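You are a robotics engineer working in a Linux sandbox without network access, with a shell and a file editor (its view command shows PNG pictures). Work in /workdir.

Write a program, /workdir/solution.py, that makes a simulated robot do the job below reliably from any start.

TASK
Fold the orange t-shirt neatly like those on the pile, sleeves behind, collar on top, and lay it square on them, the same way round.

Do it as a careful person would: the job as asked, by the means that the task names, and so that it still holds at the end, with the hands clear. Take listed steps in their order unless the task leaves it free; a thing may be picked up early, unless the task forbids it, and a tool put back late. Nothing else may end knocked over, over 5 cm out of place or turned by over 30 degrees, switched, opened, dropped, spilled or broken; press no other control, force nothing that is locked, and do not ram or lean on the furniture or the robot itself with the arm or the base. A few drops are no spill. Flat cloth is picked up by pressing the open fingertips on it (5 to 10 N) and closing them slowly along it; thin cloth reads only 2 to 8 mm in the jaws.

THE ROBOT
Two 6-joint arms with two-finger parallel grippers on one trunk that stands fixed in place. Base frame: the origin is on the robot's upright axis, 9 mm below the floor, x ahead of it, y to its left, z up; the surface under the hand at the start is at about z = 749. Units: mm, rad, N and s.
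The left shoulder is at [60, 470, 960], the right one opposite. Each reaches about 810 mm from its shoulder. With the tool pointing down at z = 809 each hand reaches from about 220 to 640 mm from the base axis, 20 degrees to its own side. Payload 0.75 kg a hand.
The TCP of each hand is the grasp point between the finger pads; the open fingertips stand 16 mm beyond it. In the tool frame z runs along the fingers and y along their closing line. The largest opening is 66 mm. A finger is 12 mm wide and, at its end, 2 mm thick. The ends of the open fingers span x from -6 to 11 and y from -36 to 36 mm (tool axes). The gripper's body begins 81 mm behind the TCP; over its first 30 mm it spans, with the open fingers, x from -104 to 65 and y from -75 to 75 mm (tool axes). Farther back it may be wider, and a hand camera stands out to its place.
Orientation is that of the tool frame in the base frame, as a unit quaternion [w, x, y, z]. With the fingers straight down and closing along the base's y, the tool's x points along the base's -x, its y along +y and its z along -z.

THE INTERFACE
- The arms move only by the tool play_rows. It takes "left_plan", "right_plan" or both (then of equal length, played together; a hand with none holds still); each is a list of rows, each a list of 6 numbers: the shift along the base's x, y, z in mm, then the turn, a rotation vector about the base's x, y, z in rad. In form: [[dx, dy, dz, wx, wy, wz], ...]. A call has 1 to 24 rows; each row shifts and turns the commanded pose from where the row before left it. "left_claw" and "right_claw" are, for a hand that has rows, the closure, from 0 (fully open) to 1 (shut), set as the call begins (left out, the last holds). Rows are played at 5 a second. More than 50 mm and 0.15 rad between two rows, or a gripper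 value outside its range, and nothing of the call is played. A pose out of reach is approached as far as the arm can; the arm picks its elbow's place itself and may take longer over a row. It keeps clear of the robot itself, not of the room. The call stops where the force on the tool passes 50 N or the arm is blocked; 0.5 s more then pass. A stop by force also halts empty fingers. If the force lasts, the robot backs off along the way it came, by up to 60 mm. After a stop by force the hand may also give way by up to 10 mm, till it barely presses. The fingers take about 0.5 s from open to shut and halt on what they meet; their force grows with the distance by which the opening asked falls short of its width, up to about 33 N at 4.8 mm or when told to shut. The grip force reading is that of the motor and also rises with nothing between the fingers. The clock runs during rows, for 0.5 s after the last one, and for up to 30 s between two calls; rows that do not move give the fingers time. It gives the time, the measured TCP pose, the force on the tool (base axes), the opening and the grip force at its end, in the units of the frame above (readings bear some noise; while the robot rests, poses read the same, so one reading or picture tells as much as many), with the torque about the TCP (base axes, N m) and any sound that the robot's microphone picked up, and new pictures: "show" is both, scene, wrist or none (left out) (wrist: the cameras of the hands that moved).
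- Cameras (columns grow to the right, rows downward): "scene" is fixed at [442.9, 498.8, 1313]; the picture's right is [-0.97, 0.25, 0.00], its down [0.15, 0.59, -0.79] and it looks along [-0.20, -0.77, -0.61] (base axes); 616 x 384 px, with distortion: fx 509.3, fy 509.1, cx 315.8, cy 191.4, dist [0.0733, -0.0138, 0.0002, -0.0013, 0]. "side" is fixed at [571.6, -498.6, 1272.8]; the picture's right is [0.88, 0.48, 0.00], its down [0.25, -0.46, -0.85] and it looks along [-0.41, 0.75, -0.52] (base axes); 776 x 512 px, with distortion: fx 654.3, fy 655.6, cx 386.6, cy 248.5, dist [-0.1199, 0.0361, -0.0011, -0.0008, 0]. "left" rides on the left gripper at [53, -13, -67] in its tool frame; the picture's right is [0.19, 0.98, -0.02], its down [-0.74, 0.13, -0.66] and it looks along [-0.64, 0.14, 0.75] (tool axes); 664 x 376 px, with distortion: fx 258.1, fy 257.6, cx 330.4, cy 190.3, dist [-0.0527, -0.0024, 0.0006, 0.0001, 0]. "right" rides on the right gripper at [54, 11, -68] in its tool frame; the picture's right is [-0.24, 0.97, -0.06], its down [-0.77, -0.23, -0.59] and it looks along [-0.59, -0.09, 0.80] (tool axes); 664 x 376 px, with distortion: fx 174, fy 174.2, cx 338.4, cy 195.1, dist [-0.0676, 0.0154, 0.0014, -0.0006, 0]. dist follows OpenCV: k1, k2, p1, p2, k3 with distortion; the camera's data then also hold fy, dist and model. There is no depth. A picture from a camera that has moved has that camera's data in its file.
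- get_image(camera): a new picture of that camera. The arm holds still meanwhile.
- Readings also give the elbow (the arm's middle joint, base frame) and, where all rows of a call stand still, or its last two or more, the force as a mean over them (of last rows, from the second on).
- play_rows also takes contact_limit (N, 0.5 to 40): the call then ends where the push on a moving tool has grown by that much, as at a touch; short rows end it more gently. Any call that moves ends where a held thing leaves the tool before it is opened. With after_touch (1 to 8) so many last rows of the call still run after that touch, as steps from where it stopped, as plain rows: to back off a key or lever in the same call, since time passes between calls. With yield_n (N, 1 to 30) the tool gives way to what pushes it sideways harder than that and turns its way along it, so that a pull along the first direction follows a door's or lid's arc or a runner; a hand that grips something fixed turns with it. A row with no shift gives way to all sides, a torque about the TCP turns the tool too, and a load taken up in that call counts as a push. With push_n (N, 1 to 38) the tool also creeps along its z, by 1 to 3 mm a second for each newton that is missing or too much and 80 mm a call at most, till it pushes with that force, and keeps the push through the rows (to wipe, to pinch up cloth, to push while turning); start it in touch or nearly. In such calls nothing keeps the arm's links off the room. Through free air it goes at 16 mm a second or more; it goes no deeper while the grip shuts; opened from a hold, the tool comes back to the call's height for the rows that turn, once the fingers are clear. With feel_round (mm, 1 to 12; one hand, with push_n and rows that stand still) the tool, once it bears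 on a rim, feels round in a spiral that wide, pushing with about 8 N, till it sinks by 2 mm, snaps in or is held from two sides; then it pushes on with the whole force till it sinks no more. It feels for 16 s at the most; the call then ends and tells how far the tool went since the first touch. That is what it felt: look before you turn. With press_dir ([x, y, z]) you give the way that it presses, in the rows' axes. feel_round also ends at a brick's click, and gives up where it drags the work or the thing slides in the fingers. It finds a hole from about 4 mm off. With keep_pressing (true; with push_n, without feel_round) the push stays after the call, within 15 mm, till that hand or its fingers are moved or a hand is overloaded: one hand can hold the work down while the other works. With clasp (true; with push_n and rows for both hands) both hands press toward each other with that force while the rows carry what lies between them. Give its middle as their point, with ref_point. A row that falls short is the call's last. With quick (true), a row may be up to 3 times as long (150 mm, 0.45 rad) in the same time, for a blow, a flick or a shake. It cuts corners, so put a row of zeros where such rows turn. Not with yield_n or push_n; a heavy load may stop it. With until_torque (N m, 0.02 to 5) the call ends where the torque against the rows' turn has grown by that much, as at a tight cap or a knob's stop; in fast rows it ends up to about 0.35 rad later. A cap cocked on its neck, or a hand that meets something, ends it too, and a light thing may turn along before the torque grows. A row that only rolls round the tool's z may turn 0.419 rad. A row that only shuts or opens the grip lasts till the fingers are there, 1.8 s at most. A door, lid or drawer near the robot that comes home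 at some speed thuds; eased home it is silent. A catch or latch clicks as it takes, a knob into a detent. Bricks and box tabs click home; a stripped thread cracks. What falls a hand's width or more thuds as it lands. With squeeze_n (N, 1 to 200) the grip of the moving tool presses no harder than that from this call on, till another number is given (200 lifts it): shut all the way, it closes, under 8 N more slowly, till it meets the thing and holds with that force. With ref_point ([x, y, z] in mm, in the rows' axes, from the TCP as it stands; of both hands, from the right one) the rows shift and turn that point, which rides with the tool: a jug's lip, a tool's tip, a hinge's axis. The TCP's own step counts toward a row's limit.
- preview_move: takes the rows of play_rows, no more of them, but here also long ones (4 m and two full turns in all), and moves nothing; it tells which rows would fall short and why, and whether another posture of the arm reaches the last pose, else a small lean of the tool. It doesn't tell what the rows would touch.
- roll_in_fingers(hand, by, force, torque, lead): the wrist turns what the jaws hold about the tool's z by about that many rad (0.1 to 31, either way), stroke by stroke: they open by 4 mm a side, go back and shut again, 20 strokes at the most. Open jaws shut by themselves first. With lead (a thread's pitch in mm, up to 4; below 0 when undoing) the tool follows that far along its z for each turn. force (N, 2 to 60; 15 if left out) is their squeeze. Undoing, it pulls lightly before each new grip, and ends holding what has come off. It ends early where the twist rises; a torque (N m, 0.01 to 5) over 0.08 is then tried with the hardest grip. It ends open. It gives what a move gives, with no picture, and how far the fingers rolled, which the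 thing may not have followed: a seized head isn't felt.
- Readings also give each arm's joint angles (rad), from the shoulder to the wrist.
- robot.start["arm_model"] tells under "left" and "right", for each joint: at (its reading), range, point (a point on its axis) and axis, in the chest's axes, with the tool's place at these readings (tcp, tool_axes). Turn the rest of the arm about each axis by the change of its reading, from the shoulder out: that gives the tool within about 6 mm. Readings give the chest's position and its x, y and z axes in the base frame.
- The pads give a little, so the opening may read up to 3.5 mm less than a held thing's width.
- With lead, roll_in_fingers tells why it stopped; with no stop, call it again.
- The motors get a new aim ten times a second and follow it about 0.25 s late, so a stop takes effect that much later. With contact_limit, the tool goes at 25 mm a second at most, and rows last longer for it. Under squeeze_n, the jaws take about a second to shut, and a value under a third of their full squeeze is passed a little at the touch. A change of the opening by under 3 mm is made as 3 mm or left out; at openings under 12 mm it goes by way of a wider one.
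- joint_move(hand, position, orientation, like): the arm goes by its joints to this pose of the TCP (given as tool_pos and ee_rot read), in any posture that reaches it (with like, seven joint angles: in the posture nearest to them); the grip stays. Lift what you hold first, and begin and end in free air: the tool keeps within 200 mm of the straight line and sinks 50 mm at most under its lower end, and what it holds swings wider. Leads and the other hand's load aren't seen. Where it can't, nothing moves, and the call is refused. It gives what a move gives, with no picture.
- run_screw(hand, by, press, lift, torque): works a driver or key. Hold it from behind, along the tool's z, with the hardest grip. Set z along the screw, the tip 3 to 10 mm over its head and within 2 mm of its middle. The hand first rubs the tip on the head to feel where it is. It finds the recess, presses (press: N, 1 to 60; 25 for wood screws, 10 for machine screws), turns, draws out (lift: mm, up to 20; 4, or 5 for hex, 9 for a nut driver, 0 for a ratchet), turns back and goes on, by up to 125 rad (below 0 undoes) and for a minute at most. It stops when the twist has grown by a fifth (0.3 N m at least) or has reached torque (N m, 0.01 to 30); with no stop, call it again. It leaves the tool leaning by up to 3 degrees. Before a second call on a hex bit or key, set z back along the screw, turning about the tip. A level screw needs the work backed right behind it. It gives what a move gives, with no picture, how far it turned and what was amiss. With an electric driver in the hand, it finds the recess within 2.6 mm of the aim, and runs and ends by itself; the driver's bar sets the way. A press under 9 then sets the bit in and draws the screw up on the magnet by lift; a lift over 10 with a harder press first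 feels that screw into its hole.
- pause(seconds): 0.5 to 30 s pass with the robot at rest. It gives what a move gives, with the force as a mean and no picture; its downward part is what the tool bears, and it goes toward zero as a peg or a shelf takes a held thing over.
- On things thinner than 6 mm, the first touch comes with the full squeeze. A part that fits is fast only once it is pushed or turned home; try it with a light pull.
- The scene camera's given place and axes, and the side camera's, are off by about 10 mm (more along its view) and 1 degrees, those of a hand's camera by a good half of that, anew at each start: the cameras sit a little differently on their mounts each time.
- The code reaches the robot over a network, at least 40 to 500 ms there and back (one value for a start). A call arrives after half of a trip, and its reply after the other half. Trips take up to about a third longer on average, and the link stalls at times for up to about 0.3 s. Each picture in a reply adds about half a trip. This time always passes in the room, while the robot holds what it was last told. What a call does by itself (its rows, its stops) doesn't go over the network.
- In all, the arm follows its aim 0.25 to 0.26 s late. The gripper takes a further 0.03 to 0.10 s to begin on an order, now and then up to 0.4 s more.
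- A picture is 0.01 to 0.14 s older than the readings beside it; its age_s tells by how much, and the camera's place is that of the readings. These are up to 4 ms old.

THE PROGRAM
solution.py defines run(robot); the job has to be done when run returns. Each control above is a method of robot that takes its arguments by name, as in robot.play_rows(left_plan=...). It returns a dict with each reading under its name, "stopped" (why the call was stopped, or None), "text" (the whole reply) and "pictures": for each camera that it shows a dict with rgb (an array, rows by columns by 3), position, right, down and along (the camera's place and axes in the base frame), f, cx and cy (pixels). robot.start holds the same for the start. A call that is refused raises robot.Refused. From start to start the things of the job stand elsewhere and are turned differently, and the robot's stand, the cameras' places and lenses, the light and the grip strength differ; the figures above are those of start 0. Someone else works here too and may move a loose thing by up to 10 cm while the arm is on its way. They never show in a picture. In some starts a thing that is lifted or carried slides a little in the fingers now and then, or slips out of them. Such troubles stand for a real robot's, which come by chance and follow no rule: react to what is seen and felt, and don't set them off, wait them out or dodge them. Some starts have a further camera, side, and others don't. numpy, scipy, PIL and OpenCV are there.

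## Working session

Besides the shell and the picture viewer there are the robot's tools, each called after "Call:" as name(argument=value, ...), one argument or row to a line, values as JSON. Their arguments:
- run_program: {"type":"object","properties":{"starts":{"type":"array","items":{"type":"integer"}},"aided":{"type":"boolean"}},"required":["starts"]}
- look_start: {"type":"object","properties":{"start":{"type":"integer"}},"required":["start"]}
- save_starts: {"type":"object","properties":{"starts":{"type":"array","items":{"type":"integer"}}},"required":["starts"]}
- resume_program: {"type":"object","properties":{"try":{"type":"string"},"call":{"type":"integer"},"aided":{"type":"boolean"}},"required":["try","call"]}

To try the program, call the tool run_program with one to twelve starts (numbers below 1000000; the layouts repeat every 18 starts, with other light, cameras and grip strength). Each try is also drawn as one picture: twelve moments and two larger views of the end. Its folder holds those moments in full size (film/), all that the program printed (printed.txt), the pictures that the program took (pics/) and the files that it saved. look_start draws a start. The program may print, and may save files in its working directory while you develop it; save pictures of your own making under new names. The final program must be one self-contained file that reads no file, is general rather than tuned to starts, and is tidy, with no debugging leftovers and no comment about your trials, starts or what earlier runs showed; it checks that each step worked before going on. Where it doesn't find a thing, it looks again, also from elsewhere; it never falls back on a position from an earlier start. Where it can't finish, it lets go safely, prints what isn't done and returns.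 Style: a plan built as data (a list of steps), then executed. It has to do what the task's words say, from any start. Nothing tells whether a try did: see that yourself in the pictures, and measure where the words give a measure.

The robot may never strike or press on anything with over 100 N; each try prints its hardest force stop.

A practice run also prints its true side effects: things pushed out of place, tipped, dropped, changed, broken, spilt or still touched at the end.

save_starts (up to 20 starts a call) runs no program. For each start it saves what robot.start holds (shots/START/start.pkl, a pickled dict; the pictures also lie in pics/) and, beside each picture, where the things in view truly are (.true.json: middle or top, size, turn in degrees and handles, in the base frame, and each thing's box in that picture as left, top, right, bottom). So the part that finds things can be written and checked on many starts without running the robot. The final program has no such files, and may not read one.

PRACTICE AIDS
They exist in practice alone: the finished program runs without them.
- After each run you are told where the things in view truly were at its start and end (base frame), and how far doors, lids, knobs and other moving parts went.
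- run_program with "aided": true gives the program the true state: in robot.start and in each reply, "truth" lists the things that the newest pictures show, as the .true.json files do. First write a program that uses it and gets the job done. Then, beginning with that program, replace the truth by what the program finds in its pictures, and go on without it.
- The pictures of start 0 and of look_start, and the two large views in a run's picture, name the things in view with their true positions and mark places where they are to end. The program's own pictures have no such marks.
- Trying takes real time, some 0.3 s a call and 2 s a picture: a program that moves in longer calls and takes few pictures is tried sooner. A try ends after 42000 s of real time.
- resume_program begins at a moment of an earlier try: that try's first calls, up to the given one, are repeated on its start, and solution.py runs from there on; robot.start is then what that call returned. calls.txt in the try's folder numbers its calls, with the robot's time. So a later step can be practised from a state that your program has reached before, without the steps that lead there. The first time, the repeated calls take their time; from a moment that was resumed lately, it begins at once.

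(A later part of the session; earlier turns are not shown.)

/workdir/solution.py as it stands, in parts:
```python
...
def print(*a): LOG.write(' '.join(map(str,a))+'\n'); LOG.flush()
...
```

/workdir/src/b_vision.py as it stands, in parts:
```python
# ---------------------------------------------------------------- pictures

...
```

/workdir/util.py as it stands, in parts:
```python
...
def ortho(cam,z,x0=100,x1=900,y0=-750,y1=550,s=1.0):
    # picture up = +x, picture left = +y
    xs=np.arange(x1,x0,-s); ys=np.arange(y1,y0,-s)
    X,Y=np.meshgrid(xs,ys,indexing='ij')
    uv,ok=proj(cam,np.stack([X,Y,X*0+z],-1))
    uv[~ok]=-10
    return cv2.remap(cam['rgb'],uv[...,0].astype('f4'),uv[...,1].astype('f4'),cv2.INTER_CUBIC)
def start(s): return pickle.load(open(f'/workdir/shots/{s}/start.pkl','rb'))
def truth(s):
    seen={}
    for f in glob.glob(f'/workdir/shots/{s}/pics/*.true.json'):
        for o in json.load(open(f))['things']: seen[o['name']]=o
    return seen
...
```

View /workdir/v/m.png

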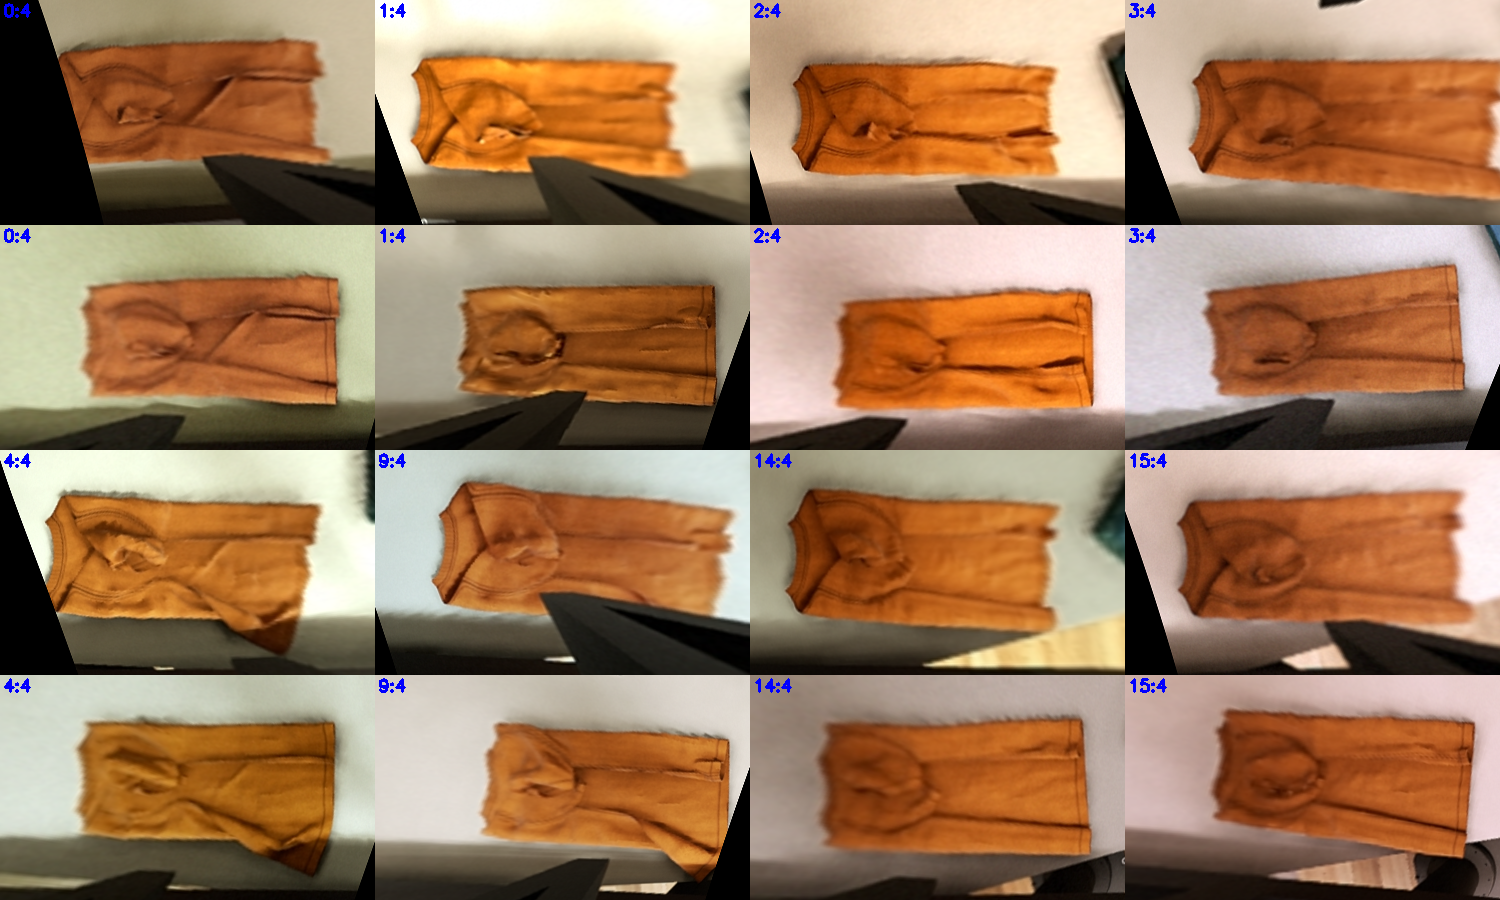

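View /workdir/start0/pics/000_scene.png

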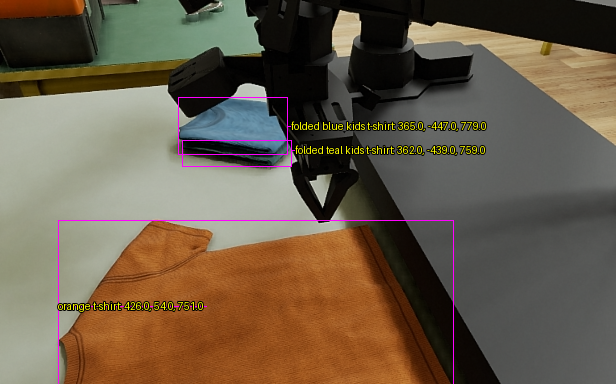

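```bash
cd /workdir && cat e2.py; grep -c push_n runs/*/solution.py | grep -v ':0'; cut -c1-170 runs/004_start2/log.txt | grep -v SHIRT | head -60
```

```text
def run(robot):
    A=Arms(robot); o=A.shirt(); f=frame(o); z=o['centre'][2]-2
    key=int(o['centre'][0])
    if key==419:   # start 4
        for name,R in [('down',DOWN),('flip',rz(np.radians(-170))*DOWN),('yaw90',rz(-np.pi/2)*DOWN),('yaw45',rz(-np.pi/4)*DOWN),('leanback15',lean([-1,0],.26)*DOWN),('leany20',lean([0,-1],.35)*DOWN),('leany45',lean([0,-1],.78)*DOWN),('yaw90 leany20',lean([0,-1],.35)*rz(-np.pi/2)*DOWN)]:
            for zz in (722,740,760,800):
                tip=np.array([350,100,zz]); p=tip-16*R.apply([0,0,1])
                r=robot.preview_move(left_plan=[list(p-A.cmd['left'][0])+list((R*A.cmd['left'][1].inv()).as_rotvec())]+[[-8,0,0,0,0,0]]*23)
                t=r['text']; i=t.find('(row')
                print(name,zz,350-8*(int(t[i+5:].split(':')[0])-2) if i>0 else None,t[i:i+70])
    pts,g={419:({'left':(90,0),'right':(330,-60)},f+[0,-90,0]),
           426:({'left':(340,150),'right':(90,-120)},None),
           437:({'left':(340,60),'right':(90,-60)},None),
           443:({'left':(90,120),'right':(330,-150)},f+[60,0,-0.2])}[key]
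    def pose(t):
        if g is not None: return f+(g-f)*t
        a=f[2]+t*np.radians(60); return np.r_[at(f,220,0)-220*unit(a),a]
    def W(h,t,dz): 
        q=pose(t); return reach(h,P3(at(q,*pts[h]),z+dz),rz(q[2])*DOWN)
    A.go('above',{h:[W(h,0,40)] for h in HANDS})
    A.go('press',{h:[W(h,0,-8)] for h in HANDS},step=16)
    A.go('slide',{h:[W(h,t,-8) for t in np.linspace(0,1,9)[1:]] for h in HANDS})
    A.go('up',{h:[W(h,1,150)] for h in HANDS},show='both')
    A.pic('side')
    print('want',pose(1),'got',frame(A.shirt()))
runs/002_start0/solution.py:2
{'w': 56, 'a': 35, 'tilt': 30}
1 above l t 2.1 cmd [522. 208. 783.] err [-7.8  2.3 -0.9] rot [-0.3  1.7 -0.1] z [ 0.  0. -1.] F [-7.0, 3.0, 1.3] w 0.0   1
1 above r t 2.1 cmd [285. -22. 783.] err [ 2.9 -3.3  5.4] rot [ 0.7 -0.1 -0.8] z [ 0.  0. -1.] F [-0.7, -0.3, 1.8] w 0.0   1
2 press l t 3.3 cmd [522. 208. 725.] err [-3.2 -0.3  9.6] rot [-0.8  0.9  0.1] z [ 0.  0. -1.] F [-6.4, 3.4, 11.5] w 0.0   11
2 press r t 3.3 cmd [285. -22. 725.] err [ 2.6 -2.8  9.5] rot [ 1.2 -0.3 -0.7] z [ 0.  0. -1.] F [0.4, 0.2, 7.0] w 0.0   11
3 slide l t 7.4 cmd [363. 197. 728.] err [3.3 6.7 6.3] rot [ 0.  -1.1  0.6] z [ 0.  0. -1.] F [0.9, 4.2, 8.1] w 0.0   95
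3 slide r t 7.4 cmd [577. -62. 728.] err [-5.4  1.9  4.4] rot [0.3 1.7 0.5] z [ 0.26  0.21 -0.94] F [2.8, 1.2, 2.8] w 0.0   95
4 up l t 8.3 cmd [363. 197. 803.] err [-6.7  9.1 -7.2] rot [1.2 0.2 0. ] z [ 0.  0. -1.] F [-0.4, 1.0, -2.1] w 0.0   110
4 up r t 8.3 cmd [577. -62. 803.] err [-11.   -3.3 -22.9] rot [-1.6  4.   0.8] z [ 0.27  0.21 -0.94] F [1.3, 0.4, -3.3] w 0.0   110
5 swing l t 11.3 cmd [ 330.  315. 1063.] err [-2.6 -0.9 -4.4] rot [-0.4  2.1  0.3] z [ 0.17 -0.24 -0.96] F [0.1, -0.1, -2.4] w 65.9   113
5 swing r t 11.3 cmd [ 330. -145. 1063.] err [ 2.9  3.  -2.1] rot [0.1 1.8 0.3] z [ 0.17  0.24 -0.96] F [4.0, 4.5, 1.7] w 65.9   113
want [ 495.         -135.            1.57079633] got [ 498.5        -126.            1.59051535]
6 swing l t 13.8 cmd [263. 184. 773.] err [-1.6  9.2  3.8] rot [-0.   1.6  0.8] z [ 0.  0. -1.] F [-2.8, 4.0, 1.2] w 55.9   116
6 swing r t 13.8 cmd [338. -79. 773.] err [-2.9 -8.1  3.7] rot [-0.5  2.1 -1. ] z [ 0.  0. -1.] F [-3.9, -6.2, 1.0] w 55.9   116
7 press l t 15.0 cmd [263. 184. 726.] err [0.4 5.  8.4] rot [-0.5  1.   0.5] z [ 0.  0. -1.] F [-0.9, 3.1, 7.5] w 55.9   121
7 press r t 15.0 cmd [338. -79. 726.] err [ 0.2 -3.6  8.4] rot [ 0.3  1.3 -0.8] z [ 0.  0. -1.] F [-1.3, -0.5, 3.6] w 55.9   121
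8 close l t 16.2 cmd [263. 184. 728.] err [-0.2  4.7  6.5] rot [-0.6  1.2  0.2] z [ 0.  0. -1.] F [0.2, 1.4, 6.0] w 3.3   145
8 close r t 16.2 cmd [338. -79. 728.] err [ 0.2 -3.7  6.9] rot [ 0.1  1.5 -0.3] z [ 0.  0. -1.] F [-1.0, -2.0, 5.5] w 2.2   145
9 arc1 l t 18.0 cmd [366. 186. 825.] err [-5.9  3.3  2.7] rot [-0.2  1.8  0.3] z [ 0.  0. -1.] F [-4.1, 2.9, 0.2] w 3.3   181
9 arc1 r t 18.0 cmd [372. -78. 770.] err [-7.9 -4.6 -0.4] rot [-0.6  2.5 -0.2] z [ 0.  0. -1.] F [-4.0, -4.3, 0.4] w 2.2   181
10 arc2 l t 20.0 cmd [469. 188. 748.] err [-5.8  1.3 -0. ] rot [0.2 1.6 0.4] z [-0.49 -0.01 -0.87] F [-10.8, 5.2, 1.9] w 3.0   225
10 arc2 r t 20.0 cmd [405. -78. 748.] err [-5.6 -1.7  2.8] rot [-0.7  1.7 -0.3] z [-0.45  0.03 -0.89] F [-9.4, -7.7, 1.8] w 2.2   225
11 open l t 26.3 cmd [469. 188. 748.] err [-6.3  1.5  0. ] rot [0.2 1.9 0.3] z [-0.49 -0.01 -0.87] F [-1.2, 0.8, 0.3] w 20.0   348
11 open r t 26.3 cmd [405. -78. 748.] err [-5.8 -1.4  2.8] rot [-0.3  2.  -0.1] z [-0.45  0.03 -0.89] F [-8.0, -6.0, 1.1] w 20.4   348
12 away l t 27.9 cmd [514. 189. 813.] err [ -9.3   0.9 -14.4] rot [0.7 3.5 0.1] z [-0.32 -0.1  -0.94] F [4.6, -2.8, -3.1] w 20.0   375
12 away r t 27.9 cmd [450. -77. 813.] err [ -8.5  -3.6 -17.7] rot [-1.5  4.   0.1] z [-0.32  0.14 -0.94] F [-1.0, -0.2, -3.5] w 20.4   375
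13 swing l t 30.2 cmd [ 330.  323. 1063.] err [-0.1 -1.8  2.8] rot [-1.   1.2 -1. ] z [ 0.14 -0.23 -0.96] F [2.8, -0.9, 2.5] w 65.9   380
13 swing r t 30.2 cmd [ 330. -137. 1063.] err [ 3.3  3.4 -1.3] rot [0.3 1.6 0.3] z [ 0.14  0.23 -0.96] F [4.2, 4.8, 1.8] w 65.9   380
expect [ 636.97307372 -123.26909251] [461.94794287 307.36352768]
14 above l t 32.3 cmd [402. 218. 783.] err [-8.5  7.1  2.5] rot [-0.7  1.3  0.1] z [ 0.  0. -1.] F [-4.0, 2.7, 1.0] w 0.0   381
14 above r t 32.3 cmd [408. -62. 783.] err [-7.3 -6.3  2.2] rot [-0.   1.8  0.2] z [ 0.  0. -1.] F [-5.8, -6.2, 0.9] w 0.0   381
15 press l t 33.5 cmd [402. 218. 725.] err [-2.4  3.  10.8] rot [-1.   0.7  0.3] z [ 0.  0. -1.] F [-6.4, 5.1, 15.5] w 0.0   392
15 press r t 33.5 cmd [408. -62. 725.] err [-2.9 -1.5 11.1] rot [0.7 1.1 0. ] z [ 0.  0. -1.] F [-4.8, -5.9, 11.3] w 0.0   392
16 slide l t 35.2 cmd [265. 218. 728.] err [ 5.8 -0.7  7.8] rot [-1.1  0.1  0.3] z [ 0.  0. -1.] F [4.6, -2.2, 5.6] w 0.0   436
16 slide r t 35.2 cmd [265. -68. 728.] err [ 8.4 -0.1  8.4] rot [ 1.3  0.3 -0.3] z [ 0.  0. -1.] F [6.0, 5.7, 7.1] w 0.0   436
17 up l t 36.2 cmd [265. 218. 803.] err [-4.8  6.4 -0.8] rot [ 0.3  1.5 -0.1] z [ 0.  0. -1.] F [-0.3, 0.6, -2.5] w 0.0   459
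17 up r t 36.2 cmd [265. -68. 803.] err [ -3.3 -11.3  -8.9] rot [-1.3  2.   0. ] z [ 0.  0. -1.] F [-0.3, -1.0, -3.0] w 0.0   459
18 swing l t 38.6 cmd [ 330.  315. 1063.] err [-1.9 -0.6 -2.8] rot [0.1 2.4 0.1] z [-0.01 -0.21 -0.98] F [-1.7, -0.2, -2.7] w 65.9   468
18 swing r t 38.6 cmd [ 330. -145. 1063.] err [-3.  -1.3 -7.8] rot [-1.2  2.8  0.2] z [-0.01  0.21 -0.98] F [-0.6, 0.4, -2.4] w 65.9   468
want [ 320.         -135.            1.57079633] got [ 326.50054331 -138.42534819    1.57335097]
19 swing l t 41.1 cmd [555. 177. 773.] err [-6.3  5.9  0.3] rot [-0.2  2.3  0. ] z [ 0.  0. -1.] F [-8.9, 5.8, 1.0] w 55.9   470
19 swing r t 41.1 cmd [486. -88. 773.] err [-8.9 -1.  -3.2] rot [-0.5  2.6  0.7] z [ 0.  0. -1.] F [-7.1, -6.5, 1.0] w 55.9   470
20 press l t 42.3 cmd [555. 177. 726.] err [-1.5  3.7  8.8] rot [-0.6  1.4  0. ] z [ 0.  0. -1.] F [-1.2, 1.4, 7.2] w 55.9   480
20 press r t 42.3 cmd [486. -88. 726.] err [-4.7  1.6  9.3] rot [0.2 1.8 0.3] z [ 0.  0. -1.] F [-0.3, -0.6, 11.4] w 56.2   480
21 close l t 44.0 cmd [555. 177. 728.] err [-0.7  3.2  7. ] rot [-0.7  1.2  0. ] z [ 0.  0. -1.] F [-1.9, 1.1, 6.9] w 3.7   526
21 close r t 44.0 cmd [486. -88. 728.] err [-4.4  2.1  6.9] rot [0.4 1.9 0.3] z [ 0.  0. -1.] F [-2.2, -1.2, 7.5] w 3.0   526
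22 arc1 l t 45.8 cmd [452. 177. 825.] err [-4.5  3.4 -9.4] rot [ 0.2  2.4 -0.3] z [ 0.  0. -1.] F [6.2, -5.1, -1.8] w 3.3   573
22 arc1 r t 45.8 cmd [452. -88. 770.] err [ -4.1  -6.7 -10.3] rot [-0.9  3.2 -0.1] z [ 0.  0. -1.] F [8.0, 7.8, -3.2] w 3.0   573
23 arc2 l t 47.8 cmd [349. 177. 748.] err [-0.3  0.9  7.4] rot [-0.6  1.4  0. ] z [ 0.5   0.   -0.87] F [1.3, -1.9, 1.8] w 3.3   629
23 arc2 r t 47.8 cmd [419. -88. 748.] err [-2.  -5.9 -5.3] rot [-0.7  2.8 -0.3] z [ 0.5   0.   -0.87] F [4.0, 4.1, -1.7] w 3.0   629
24 open l t 49.5 cmd [349. 177. 748.] err [-0.5  0.9  6.6] rot [-0.6  1.  -0.2] z [ 0.5   0.   -0.87] F [0.9, -1.2, 1.8] w 19.2   669
24 open r t 49.5 cmd [419. -88. 748.] err [-1.7 -5.6 -5.4] rot [-0.8  2.3  0.1] z [ 0.5   0.   -0.87] F [0.8, 1.5, -1.2] w 20.0   669
25 away l t 51.2 cmd [304. 177. 813.] err [-0.3  3.9 -1.1] rot [0.  1.4 0. ] z [ 0.5   0.   -0.87] F [1.6, -2.8, -4.1] w 19.2   703
25 away r t 51.2 cmd [374. -88. 813.] err [-0.  -4.6 -6.7] rot [-0.8  2.3 -0.3] z [ 0.5   0.   -0.87] F [3.2, 5.1, -2.3] w 20.0   703
26 swing l t 53.6 cmd [ 330.  312. 1063.] err [-2.8 -0.1  0.8] rot [-0.4  1.9  0.1] z [ 0.02 -0.21 -0.98] F [-3.6, 0.3, -3.0] w 65.5   706
26 swing r t 53.6 cmd [ 330. -148. 1063.] err [-1.2  2.6 -8.8] rot [-1.2  2.4  0.3] z [ 0.02  0.21 -0.98] F [0.1, -0.5, -2.5] w 65.9   706
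frame [ 354.50045194 -138.35381817    1.57335097]
```

```bash
cd /workdir && grep -n -B6 -A12 push_n runs/002_start0/solution.py | cut -c1-170 | tail -32; cut -c1-200 runs/002_start0/printed.txt | head -40; python -c "
from util import *
for s in range(18):
    T=truth(s); b=[o for n,o in T.items() if 'blue kids' in n][0]; o=T['orange t-shirt']
    if s==0: print(b); print(list(T))
    print(s,o['centre'],b['centre'],{k:b[k] for k in b if k in('neck','turn')})
"
```

```text
23-    g=oc[1]+[60,-15,0]
24-    r=go('above',{'left':(g+[0,0,100],DOWN),'right':(np.array([400,-447,950.]),DOWN)},show='both')
25-    print(r['text']); print(r.keys())
26-    r=go('low',{'left':(g+[0,0,45],DOWN)},show='wrist')
27-    r=go('touch',{'left':(g+[0,0,0],DOWN)},step=5,contact_limit=5)
28-    print(r['text'])
29:    r=robot.play_rows(left_plan=Z*5,push_n=7,show='wrist'); log('push',r,['left']); print(r['text'])
30-    for c in (0.3,0.6,1):
31:        r=robot.play_rows(left_plan=Z*2,push_n=7,left_claw=c); log('close',r,['left'])
32-    r=robot.play_rows(left_plan=Z*1,show='wrist'); log('still',r,['left'])
33-    r=robot.play_rows(left_plan=[[0,0,10,0,0,0]]*8,show='both'); log('lift',r,['left']); print(r['text']); print(r['truth'])
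34-    r=robot.play_rows(left_plan=[[0,-20,0,0,0,0]]*6,show='both'); log('over',r,['left']); print(r['truth'])
35-    r=robot.play_rows(left_plan=[[0,0,-10,0,0,0]]*5); log('down',r,['left'])
36-    r=robot.play_rows(left_plan=Z*3,left_claw=0.5); log('open',r,['left'])
37-    r=robot.play_rows(left_plan=[[0,0,20,0,0,0]]*5,show='both'); log('up',r,['left']); print(r['truth'])
38-    r=robot.preview_move(left_plan=[[0,-100,0,0,0,0]]*6); print(r)
39-    r=robot.preview_move(left_plan=[[0,0,-100,0,0,0]]+[[-10,0,0,0,0,0]]*15); print(r)
40-    r=robot.get_image(camera='side'); print(r.keys(), r['text'])
above left t 2.4 cmd [251. 201. 851.] pos [251.7, 203.7, 854.1] rot [ 0.2  0.1 -0.1] F [4.6, -2.8, -1.9] w 65.9 0.0 None 6934.4
above right t 2.4 cmd [ 400. -447.  950.] pos [396.4, -447.2, 958.0] rot [ 0.6 -0.2  0.1] F [0.0, -0.3, 1.8] w 65.9 0.0 None 6934.4
clock: 2.4
left_tool_pos: [251.7, 203.7, 854.1]
left_ee_rot: [-0.001, 0.001, 1.0, 0.002]
left_contact_force: [4.6, -2.8, -1.9]
left_torque: [0.04, 0.05, -0.07]
left_grip_width: 65.9
left_grip_force: 0.0
left_joint angles: [0.948, 0.14, 0.0, 2.138, 0.0, 0.867, 0.946]
left_elbow: [119.1, 388.1, 1249.1]
right_tool_pos: [396.4, -447.2, 958.0]
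right_ee_rot: [0.002, -0.001, 1.0, 0.005]
right_contact_force: [0.0, -0.3, 1.8]
right_torque: [-0.04, 0.07, -0.02]
right_grip_width: 65.9
right_grip_force: 0.0
right_joint angles: [0.061, -0.016, 0.0, 1.937, 0.01, 1.216, 0.054]
right_elbow: [115.0, -467.0, 1261.0]
left joints allow a turn about the tool's z of: [4.014, -2.094]
right joints allow a turn about the tool's z of: [2.967, -2.967]
chest position: [0.1, 0.0, 960.0]
chest axes: [[1.0, 0.0, 0.0], [0.0, 1.0, 0.0], [0.0, 0.0, 1.0]]
dict_keys(['stopped', 'text', 'clock', 'left_tool_pos', 'left_ee_rot', 'left_contact_force', 'left_torque', 'left_grip_width', 'left_grip_force', 'left_joint angles', 'left_elbow', 'right_tool_pos', '
low left t 3.6 cmd [251. 201. 796.] pos [252.8, 202.9, 807.4] rot [-0.6 -0.6 -0.1] F [-0.1, -0.6, 1.9] w 65.9 0.0 None 6935.6
touch left t 6.3 cmd [251. 201. 751.] pos [252.0, 200.9, 766.0] rot [-0.9 -0.7 -0.1] F [0.7, 0.0, 2.7] w 65.9 0.0 stopped in row 9 (left hand): the force on the tool changed by as much as was asked; t
clock: 6.3
left_tool_pos: [252.0, 200.9, 766.0]
left_ee_rot: [0.006, 0.001, 1.0, -0.008]
left_contact_force: [0.7, 0.0, 2.7]
left_torque: [-0.13, -0.02, 0.02]
left_grip_width: 65.9
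left_grip_force: 0.0
left_joint angles: [0.951, 0.372, 0.0, 2.197, 0.0, 0.553, 0.949]
left_elbow: [154.9, 336.1, 1217.9]
right_tool_pos: [396.8, -446.3, 957.6]
right_ee_rot: [0.003, -0.002, 1.0, 0.008]
right_contact_force: [-0.5, 0.2, 0.2]
right_torque: [-0.01, -0.02, -0.07]
right_grip_width: 65.9
{'name': 'folded blue kids t-shirt', 'centre': [365.0, -447.0, 779.0], 'corners': [[394.0, -573.0, 785.0], [488.0, -412.0, 786.0], [301.0, -331.0, 782.0], [230.0, -451.0, 781.0]], 'top_z': 790.0, 'box': [-33, -72, 356, 206]}
['orange t-shirt', 'folded blue kids t-shirt', 'folded teal kids t-shirt']
0 [426.0, 54.0, 751.0] [365.0, -447.0, 779.0] {}
1 [454.0, 50.0, 741.0] [322.0, -393.0, 769.0] {}
2 [434.0, 71.0, 735.0] [395.0, -358.0, 763.0] {}
3 [443.0, 148.0, 750.0] [487.0, -297.0, 778.0] {}
4 [419.0, 124.0, 732.0] [522.0, -335.0, 760.0] {}
5 [462.0, 50.0, 746.0] [351.0, -357.0, 774.0] {}
6 [437.0, 25.0, 751.0] [414.0, -426.0, 779.0] {}
7 [428.0, 58.0, 741.0] [352.0, -408.0, 769.0] {}
8 [502.0, 137.0, 736.0] [517.0, -346.0, 764.0] {}
9 [458.0, 109.0, 745.0] [544.0, -319.0, 773.0] {}
10 [453.0, 52.0, 739.0] [492.0, -397.0, 767.0] {}
11 [486.0, 125.0, 735.0] [461.0, -283.0, 762.0] {}
12 [491.0, -32.0, 738.0] [355.0, -532.0, 766.0] {}
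13 [496.0, 137.0, 746.0] [406.0, -284.0, 774.0] {}Traceback (most recent call last):
  File "<string>", line 4, in <module>
    T=truth(s); b=[o for n,o in T.items() if 'blue kids' in n][0]; o=T['orange t-shirt']
                  ~~~~~~~~~~~~~~~~~~~~~~~~~~~~~~~~~~~~~~~~~~~~^^^
IndexError: list index out of range
```

```bash
cd /workdir; grep -E '^(push|close|still|lift|over|down|open|up) ' runs/002_start0/printed.txt | cut -c1-170; python -c "
from util import *
for s in range(14,18):
    T=truth(s); print(s,{n:o['centre'] for n,o in T.items()}, list(start(s)['pictures']))
"; python - <<'E'
from util import *
ims=[]
for s in range(18):
    st=start(s); T=truth(s); o=T['orange t-shirt']; z=o['centre'][2]
    a=ortho(st['pictures']['scene'],z+20,100,850,-750,450,4).astype(float); b=ortho(st['pictures']['right'],z+20,100,850,-750,450,4).astype(float)
    im=np.where((b.sum(2)>90)[...,None],b,a).astype('u1')[...,::-1].copy()
    cv2.putText(im,str(s),(3,16),0,0.55,(255,0,0),2)
    for y in (470,-470): cv2.circle(im,(int((450-y)/4),int((850-60)/4)),int(585/4),(0,255,0),1)
    ims.append(im)
ims+=[ims[0]*0]*2
cv2.imwrite('v/m.png',np.vstack([np.hstack(ims[i:i+5]) for i in range(0,20,5)]))
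E
```

```text
push left t 7.9 cmd [251. 201. 751.] pos [253.2, 199.5, 765.4] rot [-1.3 -1.  -0.1] F [-2.2, 2.4, 12.2] w 65.7 0.0 None 6967.6
close left t 9.2 cmd [251. 201. 751.] pos [253.5, 197.8, 765.8] rot [-1.5 -1.3  0. ] F [-1.1, 1.4, 8.7] w 46.0 0.7 None 6982.2
close left t 11.1 cmd [251. 201. 751.] pos [254.0, 196.1, 766.0] rot [-1.8 -1.5  0.1] F [-0.7, -0.6, 10.1] w 24.5 0.0 None 7003.9
close left t 12.5 cmd [251. 201. 751.] pos [254.1, 195.6, 766.4] rot [-1.9 -1.3 -0.1] F [-1.2, 1.0, 8.6] w 3.2 33.6 None 7022.2
still left t 13.3 cmd [251. 201. 751.] pos [254.1, 195.6, 766.4] rot [-1.9 -1.3 -0.1] F [-1.4, -0.1, 8.2] w 3.2 32.9 None 7032.4
lift left t 15.6 cmd [251. 201. 751.] pos [249.4, 203.4, 834.3] rot [ 0.2  0.  -0.5] F [-1.0, 0.3, -3.8] w 3.2 33.0 None 7059.2
over left t 17.5 cmd [251. 201. 751.] pos [252.9, 84.2, 837.7] rot [-0.3 -0.6 -0.1] F [-1.8, 4.7, -1.4] w 3.2 33.0 None 7086.1
down left t 19.2 cmd [251. 201. 751.] pos [254.8, 80.1, 793.5] rot [-0.9 -0.9 -0.1] F [0.9, -2.1, 2.5] w 3.2 33.0 None 7108.7
open left t 20.6 cmd [251. 201. 751.] pos [255.0, 80.3, 792.4] rot [-1.  -0.9 -0.1] F [0.7, -0.9, 1.7] w 33.2 0.2 None 7120.2
up left t 22.2 cmd [251. 201. 751.] pos [252.1, 85.3, 876.8] rot [ 0.7 -0.2 -0.1] F [0.4, -0.1, -2.6] w 33.2 0.0 None 7129.6
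14 {'orange t-shirt': [468.0, 156.0, 744.0]} ['scene', 'right', 'left', 'side']
15 {'orange t-shirt': [513.0, 161.0, 743.0], 'folded blue kids t-shirt': [615.0, -296.0, 771.0], 'folded teal kids t-shirt': [606.0, -295.0, 750.0]} ['scene', 'right', 'left', 'side']
16 {'orange t-shirt': [455.0, -81.0, 740.0], 'folded blue kids t-shirt': [384.0, -523.0, 768.0], 'folded teal kids t-shirt': [379.0, -516.0, 748.0], 'socket switch': [815.0, -542.0, 1025.0]} ['scene', 'right', 'left', 'side']
17 {'orange t-shirt': [466.0, 27.0, 746.0], 'folded blue kids t-shirt': [316.0, -423.0, 774.0], 'folded teal kids t-shirt': [311.0, -417.0, 754.0]} ['scene', 'right', 'left', 'side']
```

View /workdir/v/m.png

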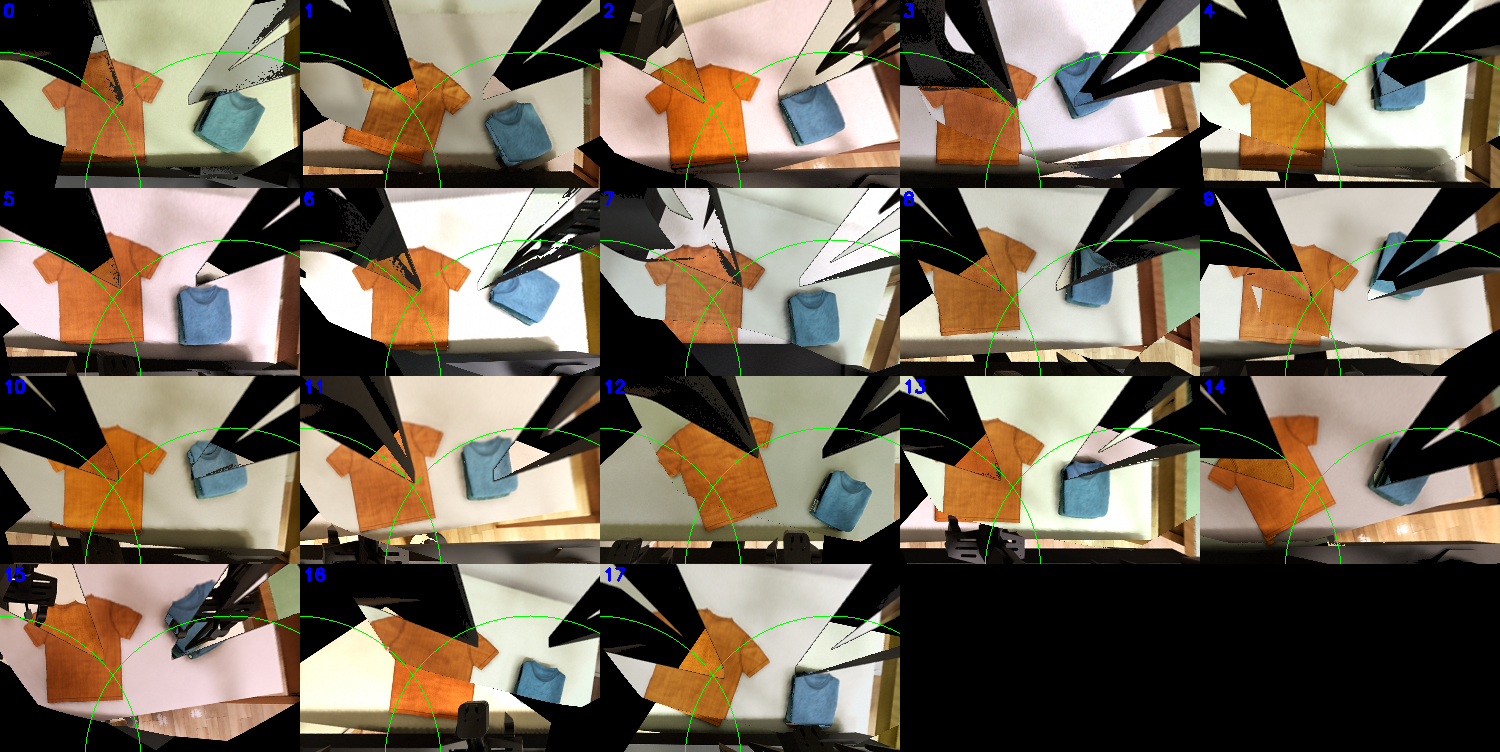

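```bash
cd /workdir && for s in 0 1 3 4 9 14 15; do echo start $s; grep -E '^(1 above|6 swing|7 press|19 swing)' runs/004_start$s/log.txt | sed -E 's/ t [0-9.]+//; s/ z \[[^]]*\]//' | cut -c1-110; done | head -64
```

```text
start 0
1 above l cmd [521. 186. 799.] err [-5.4  3.7 -0.6] rot [-0.3  1.9  0.6] F [-5.6, 4.8, 0.6] w 0.0   2
1 above r cmd [271. -29. 799.] err [-3.  -8.4  3.5] rot [-0.2 -0.1 -0.2] F [-2.8, -5.7, 0.7] w 0.0   2
6 swing l cmd [281. 208. 789.] err [-3.3  7.1  7.8] rot [0.1 2.3 0.6] F [-2.5, 4.0, 1.5] w 40.1   129
6 swing r cmd [325. -62. 789.] err [-2.7 -6.9  4.2] rot [-0.3  1.9 -0.4] F [-2.6, -4.7, 1.9] w 40.1   129
7 press l cmd [281. 208. 742.] err [0.6 1.4 9.2] rot [-0.5  1.4  0.4] F [-0.4, 0.0, 5.0] w 39.9   136
7 press r cmd [325. -62. 742.] err [ 0.3 -2.  10.5] rot [ 0.3  1.4 -0.4] F [-1.8, -2.6, 9.2] w 39.7   136
19 swing l cmd [557. 167. 789.] err [-2.2  4.4 -2.9] rot [-0.3  2.4  0. ] F [-10.6, 5.8, 0.4] w 40.1   474
19 swing r cmd [489. -98. 789.] err [-6.8 -1.3  1. ] rot [0.1 2.4 0.5] F [-7.3, -6.5, 1.7] w 40.1   474
start 1
1 above l cmd [586. 144. 789.] err [-5.4  1.9 -2.9] rot [-0.1  2.3  0.3] F [-9.5, 5.4, 0.4] w 0.0   2
1 above r cmd [280.  20. 789.] err [-1.5 -8.6  0.4] rot [-0.7 -0.3  0.2] F [-2.9, -7.2, 1.7] w 0.0   2
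6 swing l cmd [263. 193. 779.] err [-3.8  7.9  3. ] rot [0.  1.9 0.7] F [-1.6, 2.9, 1.7] w 29.9   133
6 swing r cmd [327. -73. 779.] err [-2.6 -6.1  3.2] rot [-0.5  2.  -0.8] F [-4.1, -5.6, 1.3] w 29.6   133
7 press l cmd [263. 193. 732.] err [-1.3  4.4  8.1] rot [-0.1  1.5  0.5] F [-2.5, 3.8, 9.0] w 29.9   140
7 press r cmd [327. -73. 732.] err [ 0.4 -2.2  7.5] rot [ 0.4  1.4 -0.6] F [-0.4, -1.7, 7.3] w 29.6   140
19 swing l cmd [559. 177. 779.] err [-8.4  4.9 -1.5] rot [-0.4  2.7 -0.1] F [-8.8, 5.1, 1.3] w 29.9   472
19 swing r cmd [490. -88. 779.] err [-8.8 -1.2 -2.7] rot [-0.2  2.6  0.5] F [-8.6, -7.2, 1.6] w 29.9   472
start 3
1 above l cmd [543. 276. 798.] err [-8.9 -0.2 -1.5] rot [-0.6  1.4  0.2] F [-6.5, 3.2, 1.2] w 0.0   2
1 above r cmd [285.  70. 798.] err [ 0.6 -5.4  0.1] rot [-0.2 -0.1  0.3] F [-3.8, -10.5, 0.1] w 0.0   2
6 swing l cmd [264. 198. 788.] err [-4.2  6.2  1.4] rot [-0.   1.5  0.9] F [-2.4, 3.1, 0.8] w 39.5   142
6 swing r cmd [317. -71. 788.] err [ 0.  -8.   3.7] rot [-0.3  1.9 -0.9] F [-2.9, -5.0, 1.4] w 39.5   142
7 press l cmd [264. 198. 741.] err [0.1 1.4 8.7] rot [-0.6  0.7  0.5] F [0.1, 1.7, 15.0] w 39.8   150
7 press r cmd [317. -71. 741.] err [ 2.3 -1.8  7.8] rot [ 0.4  1.1 -0.6] F [0.3, 0.2, 4.0] w 39.5   150
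19 swing l cmd [555. 177. 788.] err [-6.2  5.4 -0.4] rot [-0.7  1.8  0.2] F [-8.6, 4.7, 0.0] w 39.8   544
19 swing r cmd [486. -88. 788.] err [-7.5  0.   0.7] rot [-0.   2.6  0.5] F [-8.6, -7.3, 0.5] w 39.8   544
start 4
1 above l cmd [520. 253. 780.] err [-6.2  2.8 -1.8] rot [-0.6  1.7  0.5] F [-7.0, 3.4, 0.9] w 0.0   2
1 above r cmd [261.  47. 780.] err [-1.9 -8.3  1.8] rot [-0.5 -0.1  0.2] F [-3.1, -6.7, 0.8] w 0.0   2
6 swing l cmd [273. 202. 770.] err [-4.2  5.5  2.8] rot [0.2 1.6 0.5] F [-1.9, 2.5, 0.9] w 40.0   126
6 swing r cmd [324. -67. 770.] err [-5.3 -7.5  2. ] rot [-0.2  2.  -0.6] F [-2.9, -5.4, 1.7] w 39.8   126
7 press l cmd [273. 202. 723.] err [-0.6  2.7  8.4] rot [-0.1  1.   0.6] F [-1.9, 3.2, 11.8] w 39.5   132
7 press r cmd [324. -67. 723.] err [-2.7 -4.9  8.4] rot [ 0.3  1.5 -0.5] F [-2.6, -4.3, 8.3] w 39.5   132
19 swing l cmd [561. 166. 770.] err [-4.2  4.1 -5.2] rot [-0.4  2.  -0.2] F [-10.6, 6.5, 1.9] w 39.8   521
19 swing r cmd [485. -97. 770.] err [-10.4  -2.3  -0.3] rot [-0.2  2.5  0.6] F [-6.5, -6.9, 1.2] w 39.8   521
start 9
1 above l cmd [568. 229. 793.] err [-7.2  2.1 -2.6] rot [-0.6  1.9  0.2] F [-8.6, 4.6, 1.2] w 0.0   2
1 above r cmd [295.  44. 793.] err [-0.9 -5.8 -0.6] rot [-0.4 -0.3  0. ] F [-2.1, -8.3, 1.0] w 0.0   2
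6 swing l cmd [270. 201. 783.] err [-2.5  4.1  3.1] rot [-0.1  1.6  0.3] F [-2.0, 3.6, 1.0] w 30.1   123
6 swing r cmd [332. -66. 783.] err [-1.  -3.7  1.6] rot [-0.3  1.8 -0.6] F [-3.1, -5.2, 0.5] w 29.8   123
7 press l cmd [270. 201. 736.] err [ 1.7 -0.5  9.9] rot [-0.6  1.   0. ] F [-1.0, 2.1, 10.8] w 29.8   130
7 press r cmd [332. -66. 736.] err [1.4 0.4 7.1] rot [ 0.4  1.4 -0.2] F [0.0, -0.8, 4.2] w 29.8   130
19 swing l cmd [560. 177. 783.] err [-5.1  2.8 -3.4] rot [-0.2  2.5 -0.2] F [-8.9, 4.1, 0.7] w 30.1   552
19 swing r cmd [487. -87. 783.] err [-7.4  1.5  3.7] rot [0.1 2.5 0.4] F [-8.7, -6.9, 1.7] w 29.8   552
start 14
1 above l cmd [498. 316. 792.] err [-9.4  1.5 -0.6] rot [-0.4  1.2  0.4] F [-6.2, 2.4, 0.3] w 0.0   1
1 above r cmd [363.  15. 792.] err [-7.8 -7.   0.4] rot [-0.5  1.  -0.3] F [-5.6, -7.6, 0.4] w 0.0   1
6 swing l cmd [268. 196. 782.] err [-4.7  7.   3.9] rot [0.  1.6 0.6] F [-2.9, 3.2, 0.5] w 55.8   95
6 swing r cmd [328. -71. 782.] err [-4.2 -8.2  4.2] rot [-0.5  2.  -0.5] F [-3.2, -4.9, 0.6] w 55.8   95
7 press l cmd [268. 196. 735.] err [-0.7  2.5  8.7] rot [-0.2  0.9  0.3] F [-2.7, 4.2, 14.0] w 55.4   102
7 press r cmd [328. -71. 735.] err [-0.7 -3.5  9.7] rot [ 0.2  1.5 -0.5] F [-1.1, -1.4, 4.7] w 55.4   102
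19 swing l cmd [556. 178. 782.] err [-5.8  4.3 -4.7] rot [-0.2  2.  -0.2] F [-10.0, 6.8, 2.0] w 56.2   363
19 swing r cmd [484. -87. 782.] err [-8.5 -3.6  0.3] rot [-0.3  2.4  0.5] F [-7.4, -7.7, 1.2] w 55.8   363
start 15
1 above l cmd [597. 301. 791.] err [-5.3  4.9 -3.6] rot [-0.3  1.1  0.6] F [-8.6, 1.5, 1.0] w 0.0   2
1 above r cmd [365.  66. 791.] err [-2.4 -7.4 -0.3] rot [-0.3  0.1 -0.1] F [-4.9, -8.1, 1.0] w 0.0   2
6 swing l cmd [270. 201. 781.] err [-3.5  5.4  2.6] rot [-0.2  0.9  0.6] F [-2.9, 3.4, 1.3] w 39.7   110
6 swing r cmd [326. -67. 781.] err [-2.3 -7.1  3.6] rot [-0.4  2.1 -0.5] F [-4.6, -5.1, 0.5] w 40.0   110
7 press l cmd [270. 201. 734.] err [-0.8  1.5  8.3] rot [-0.7  0.7  0.4] F [-2.8, 3.8, 13.1] w 39.7   116
7 press r cmd [326. -67. 734.] err [ 1.1 -3.6  7.7] rot [ 0.2  1.6 -0.5] F [-0.4, -1.7, 4.7] w 40.0   116
19 swing l cmd [559. 176. 781.] err [-3.   4.6 -2.4] rot [-0.4  1.9  0.4] F [-8.2, 5.6, 0.3] w 39.7   371
19 swing r cmd [487. -89. 781.] err [-7.9 -2.1  1.3] rot [-0.3  2.4  0.6] F [-8.3, -6.8, 0.7] w 40.0   371
```

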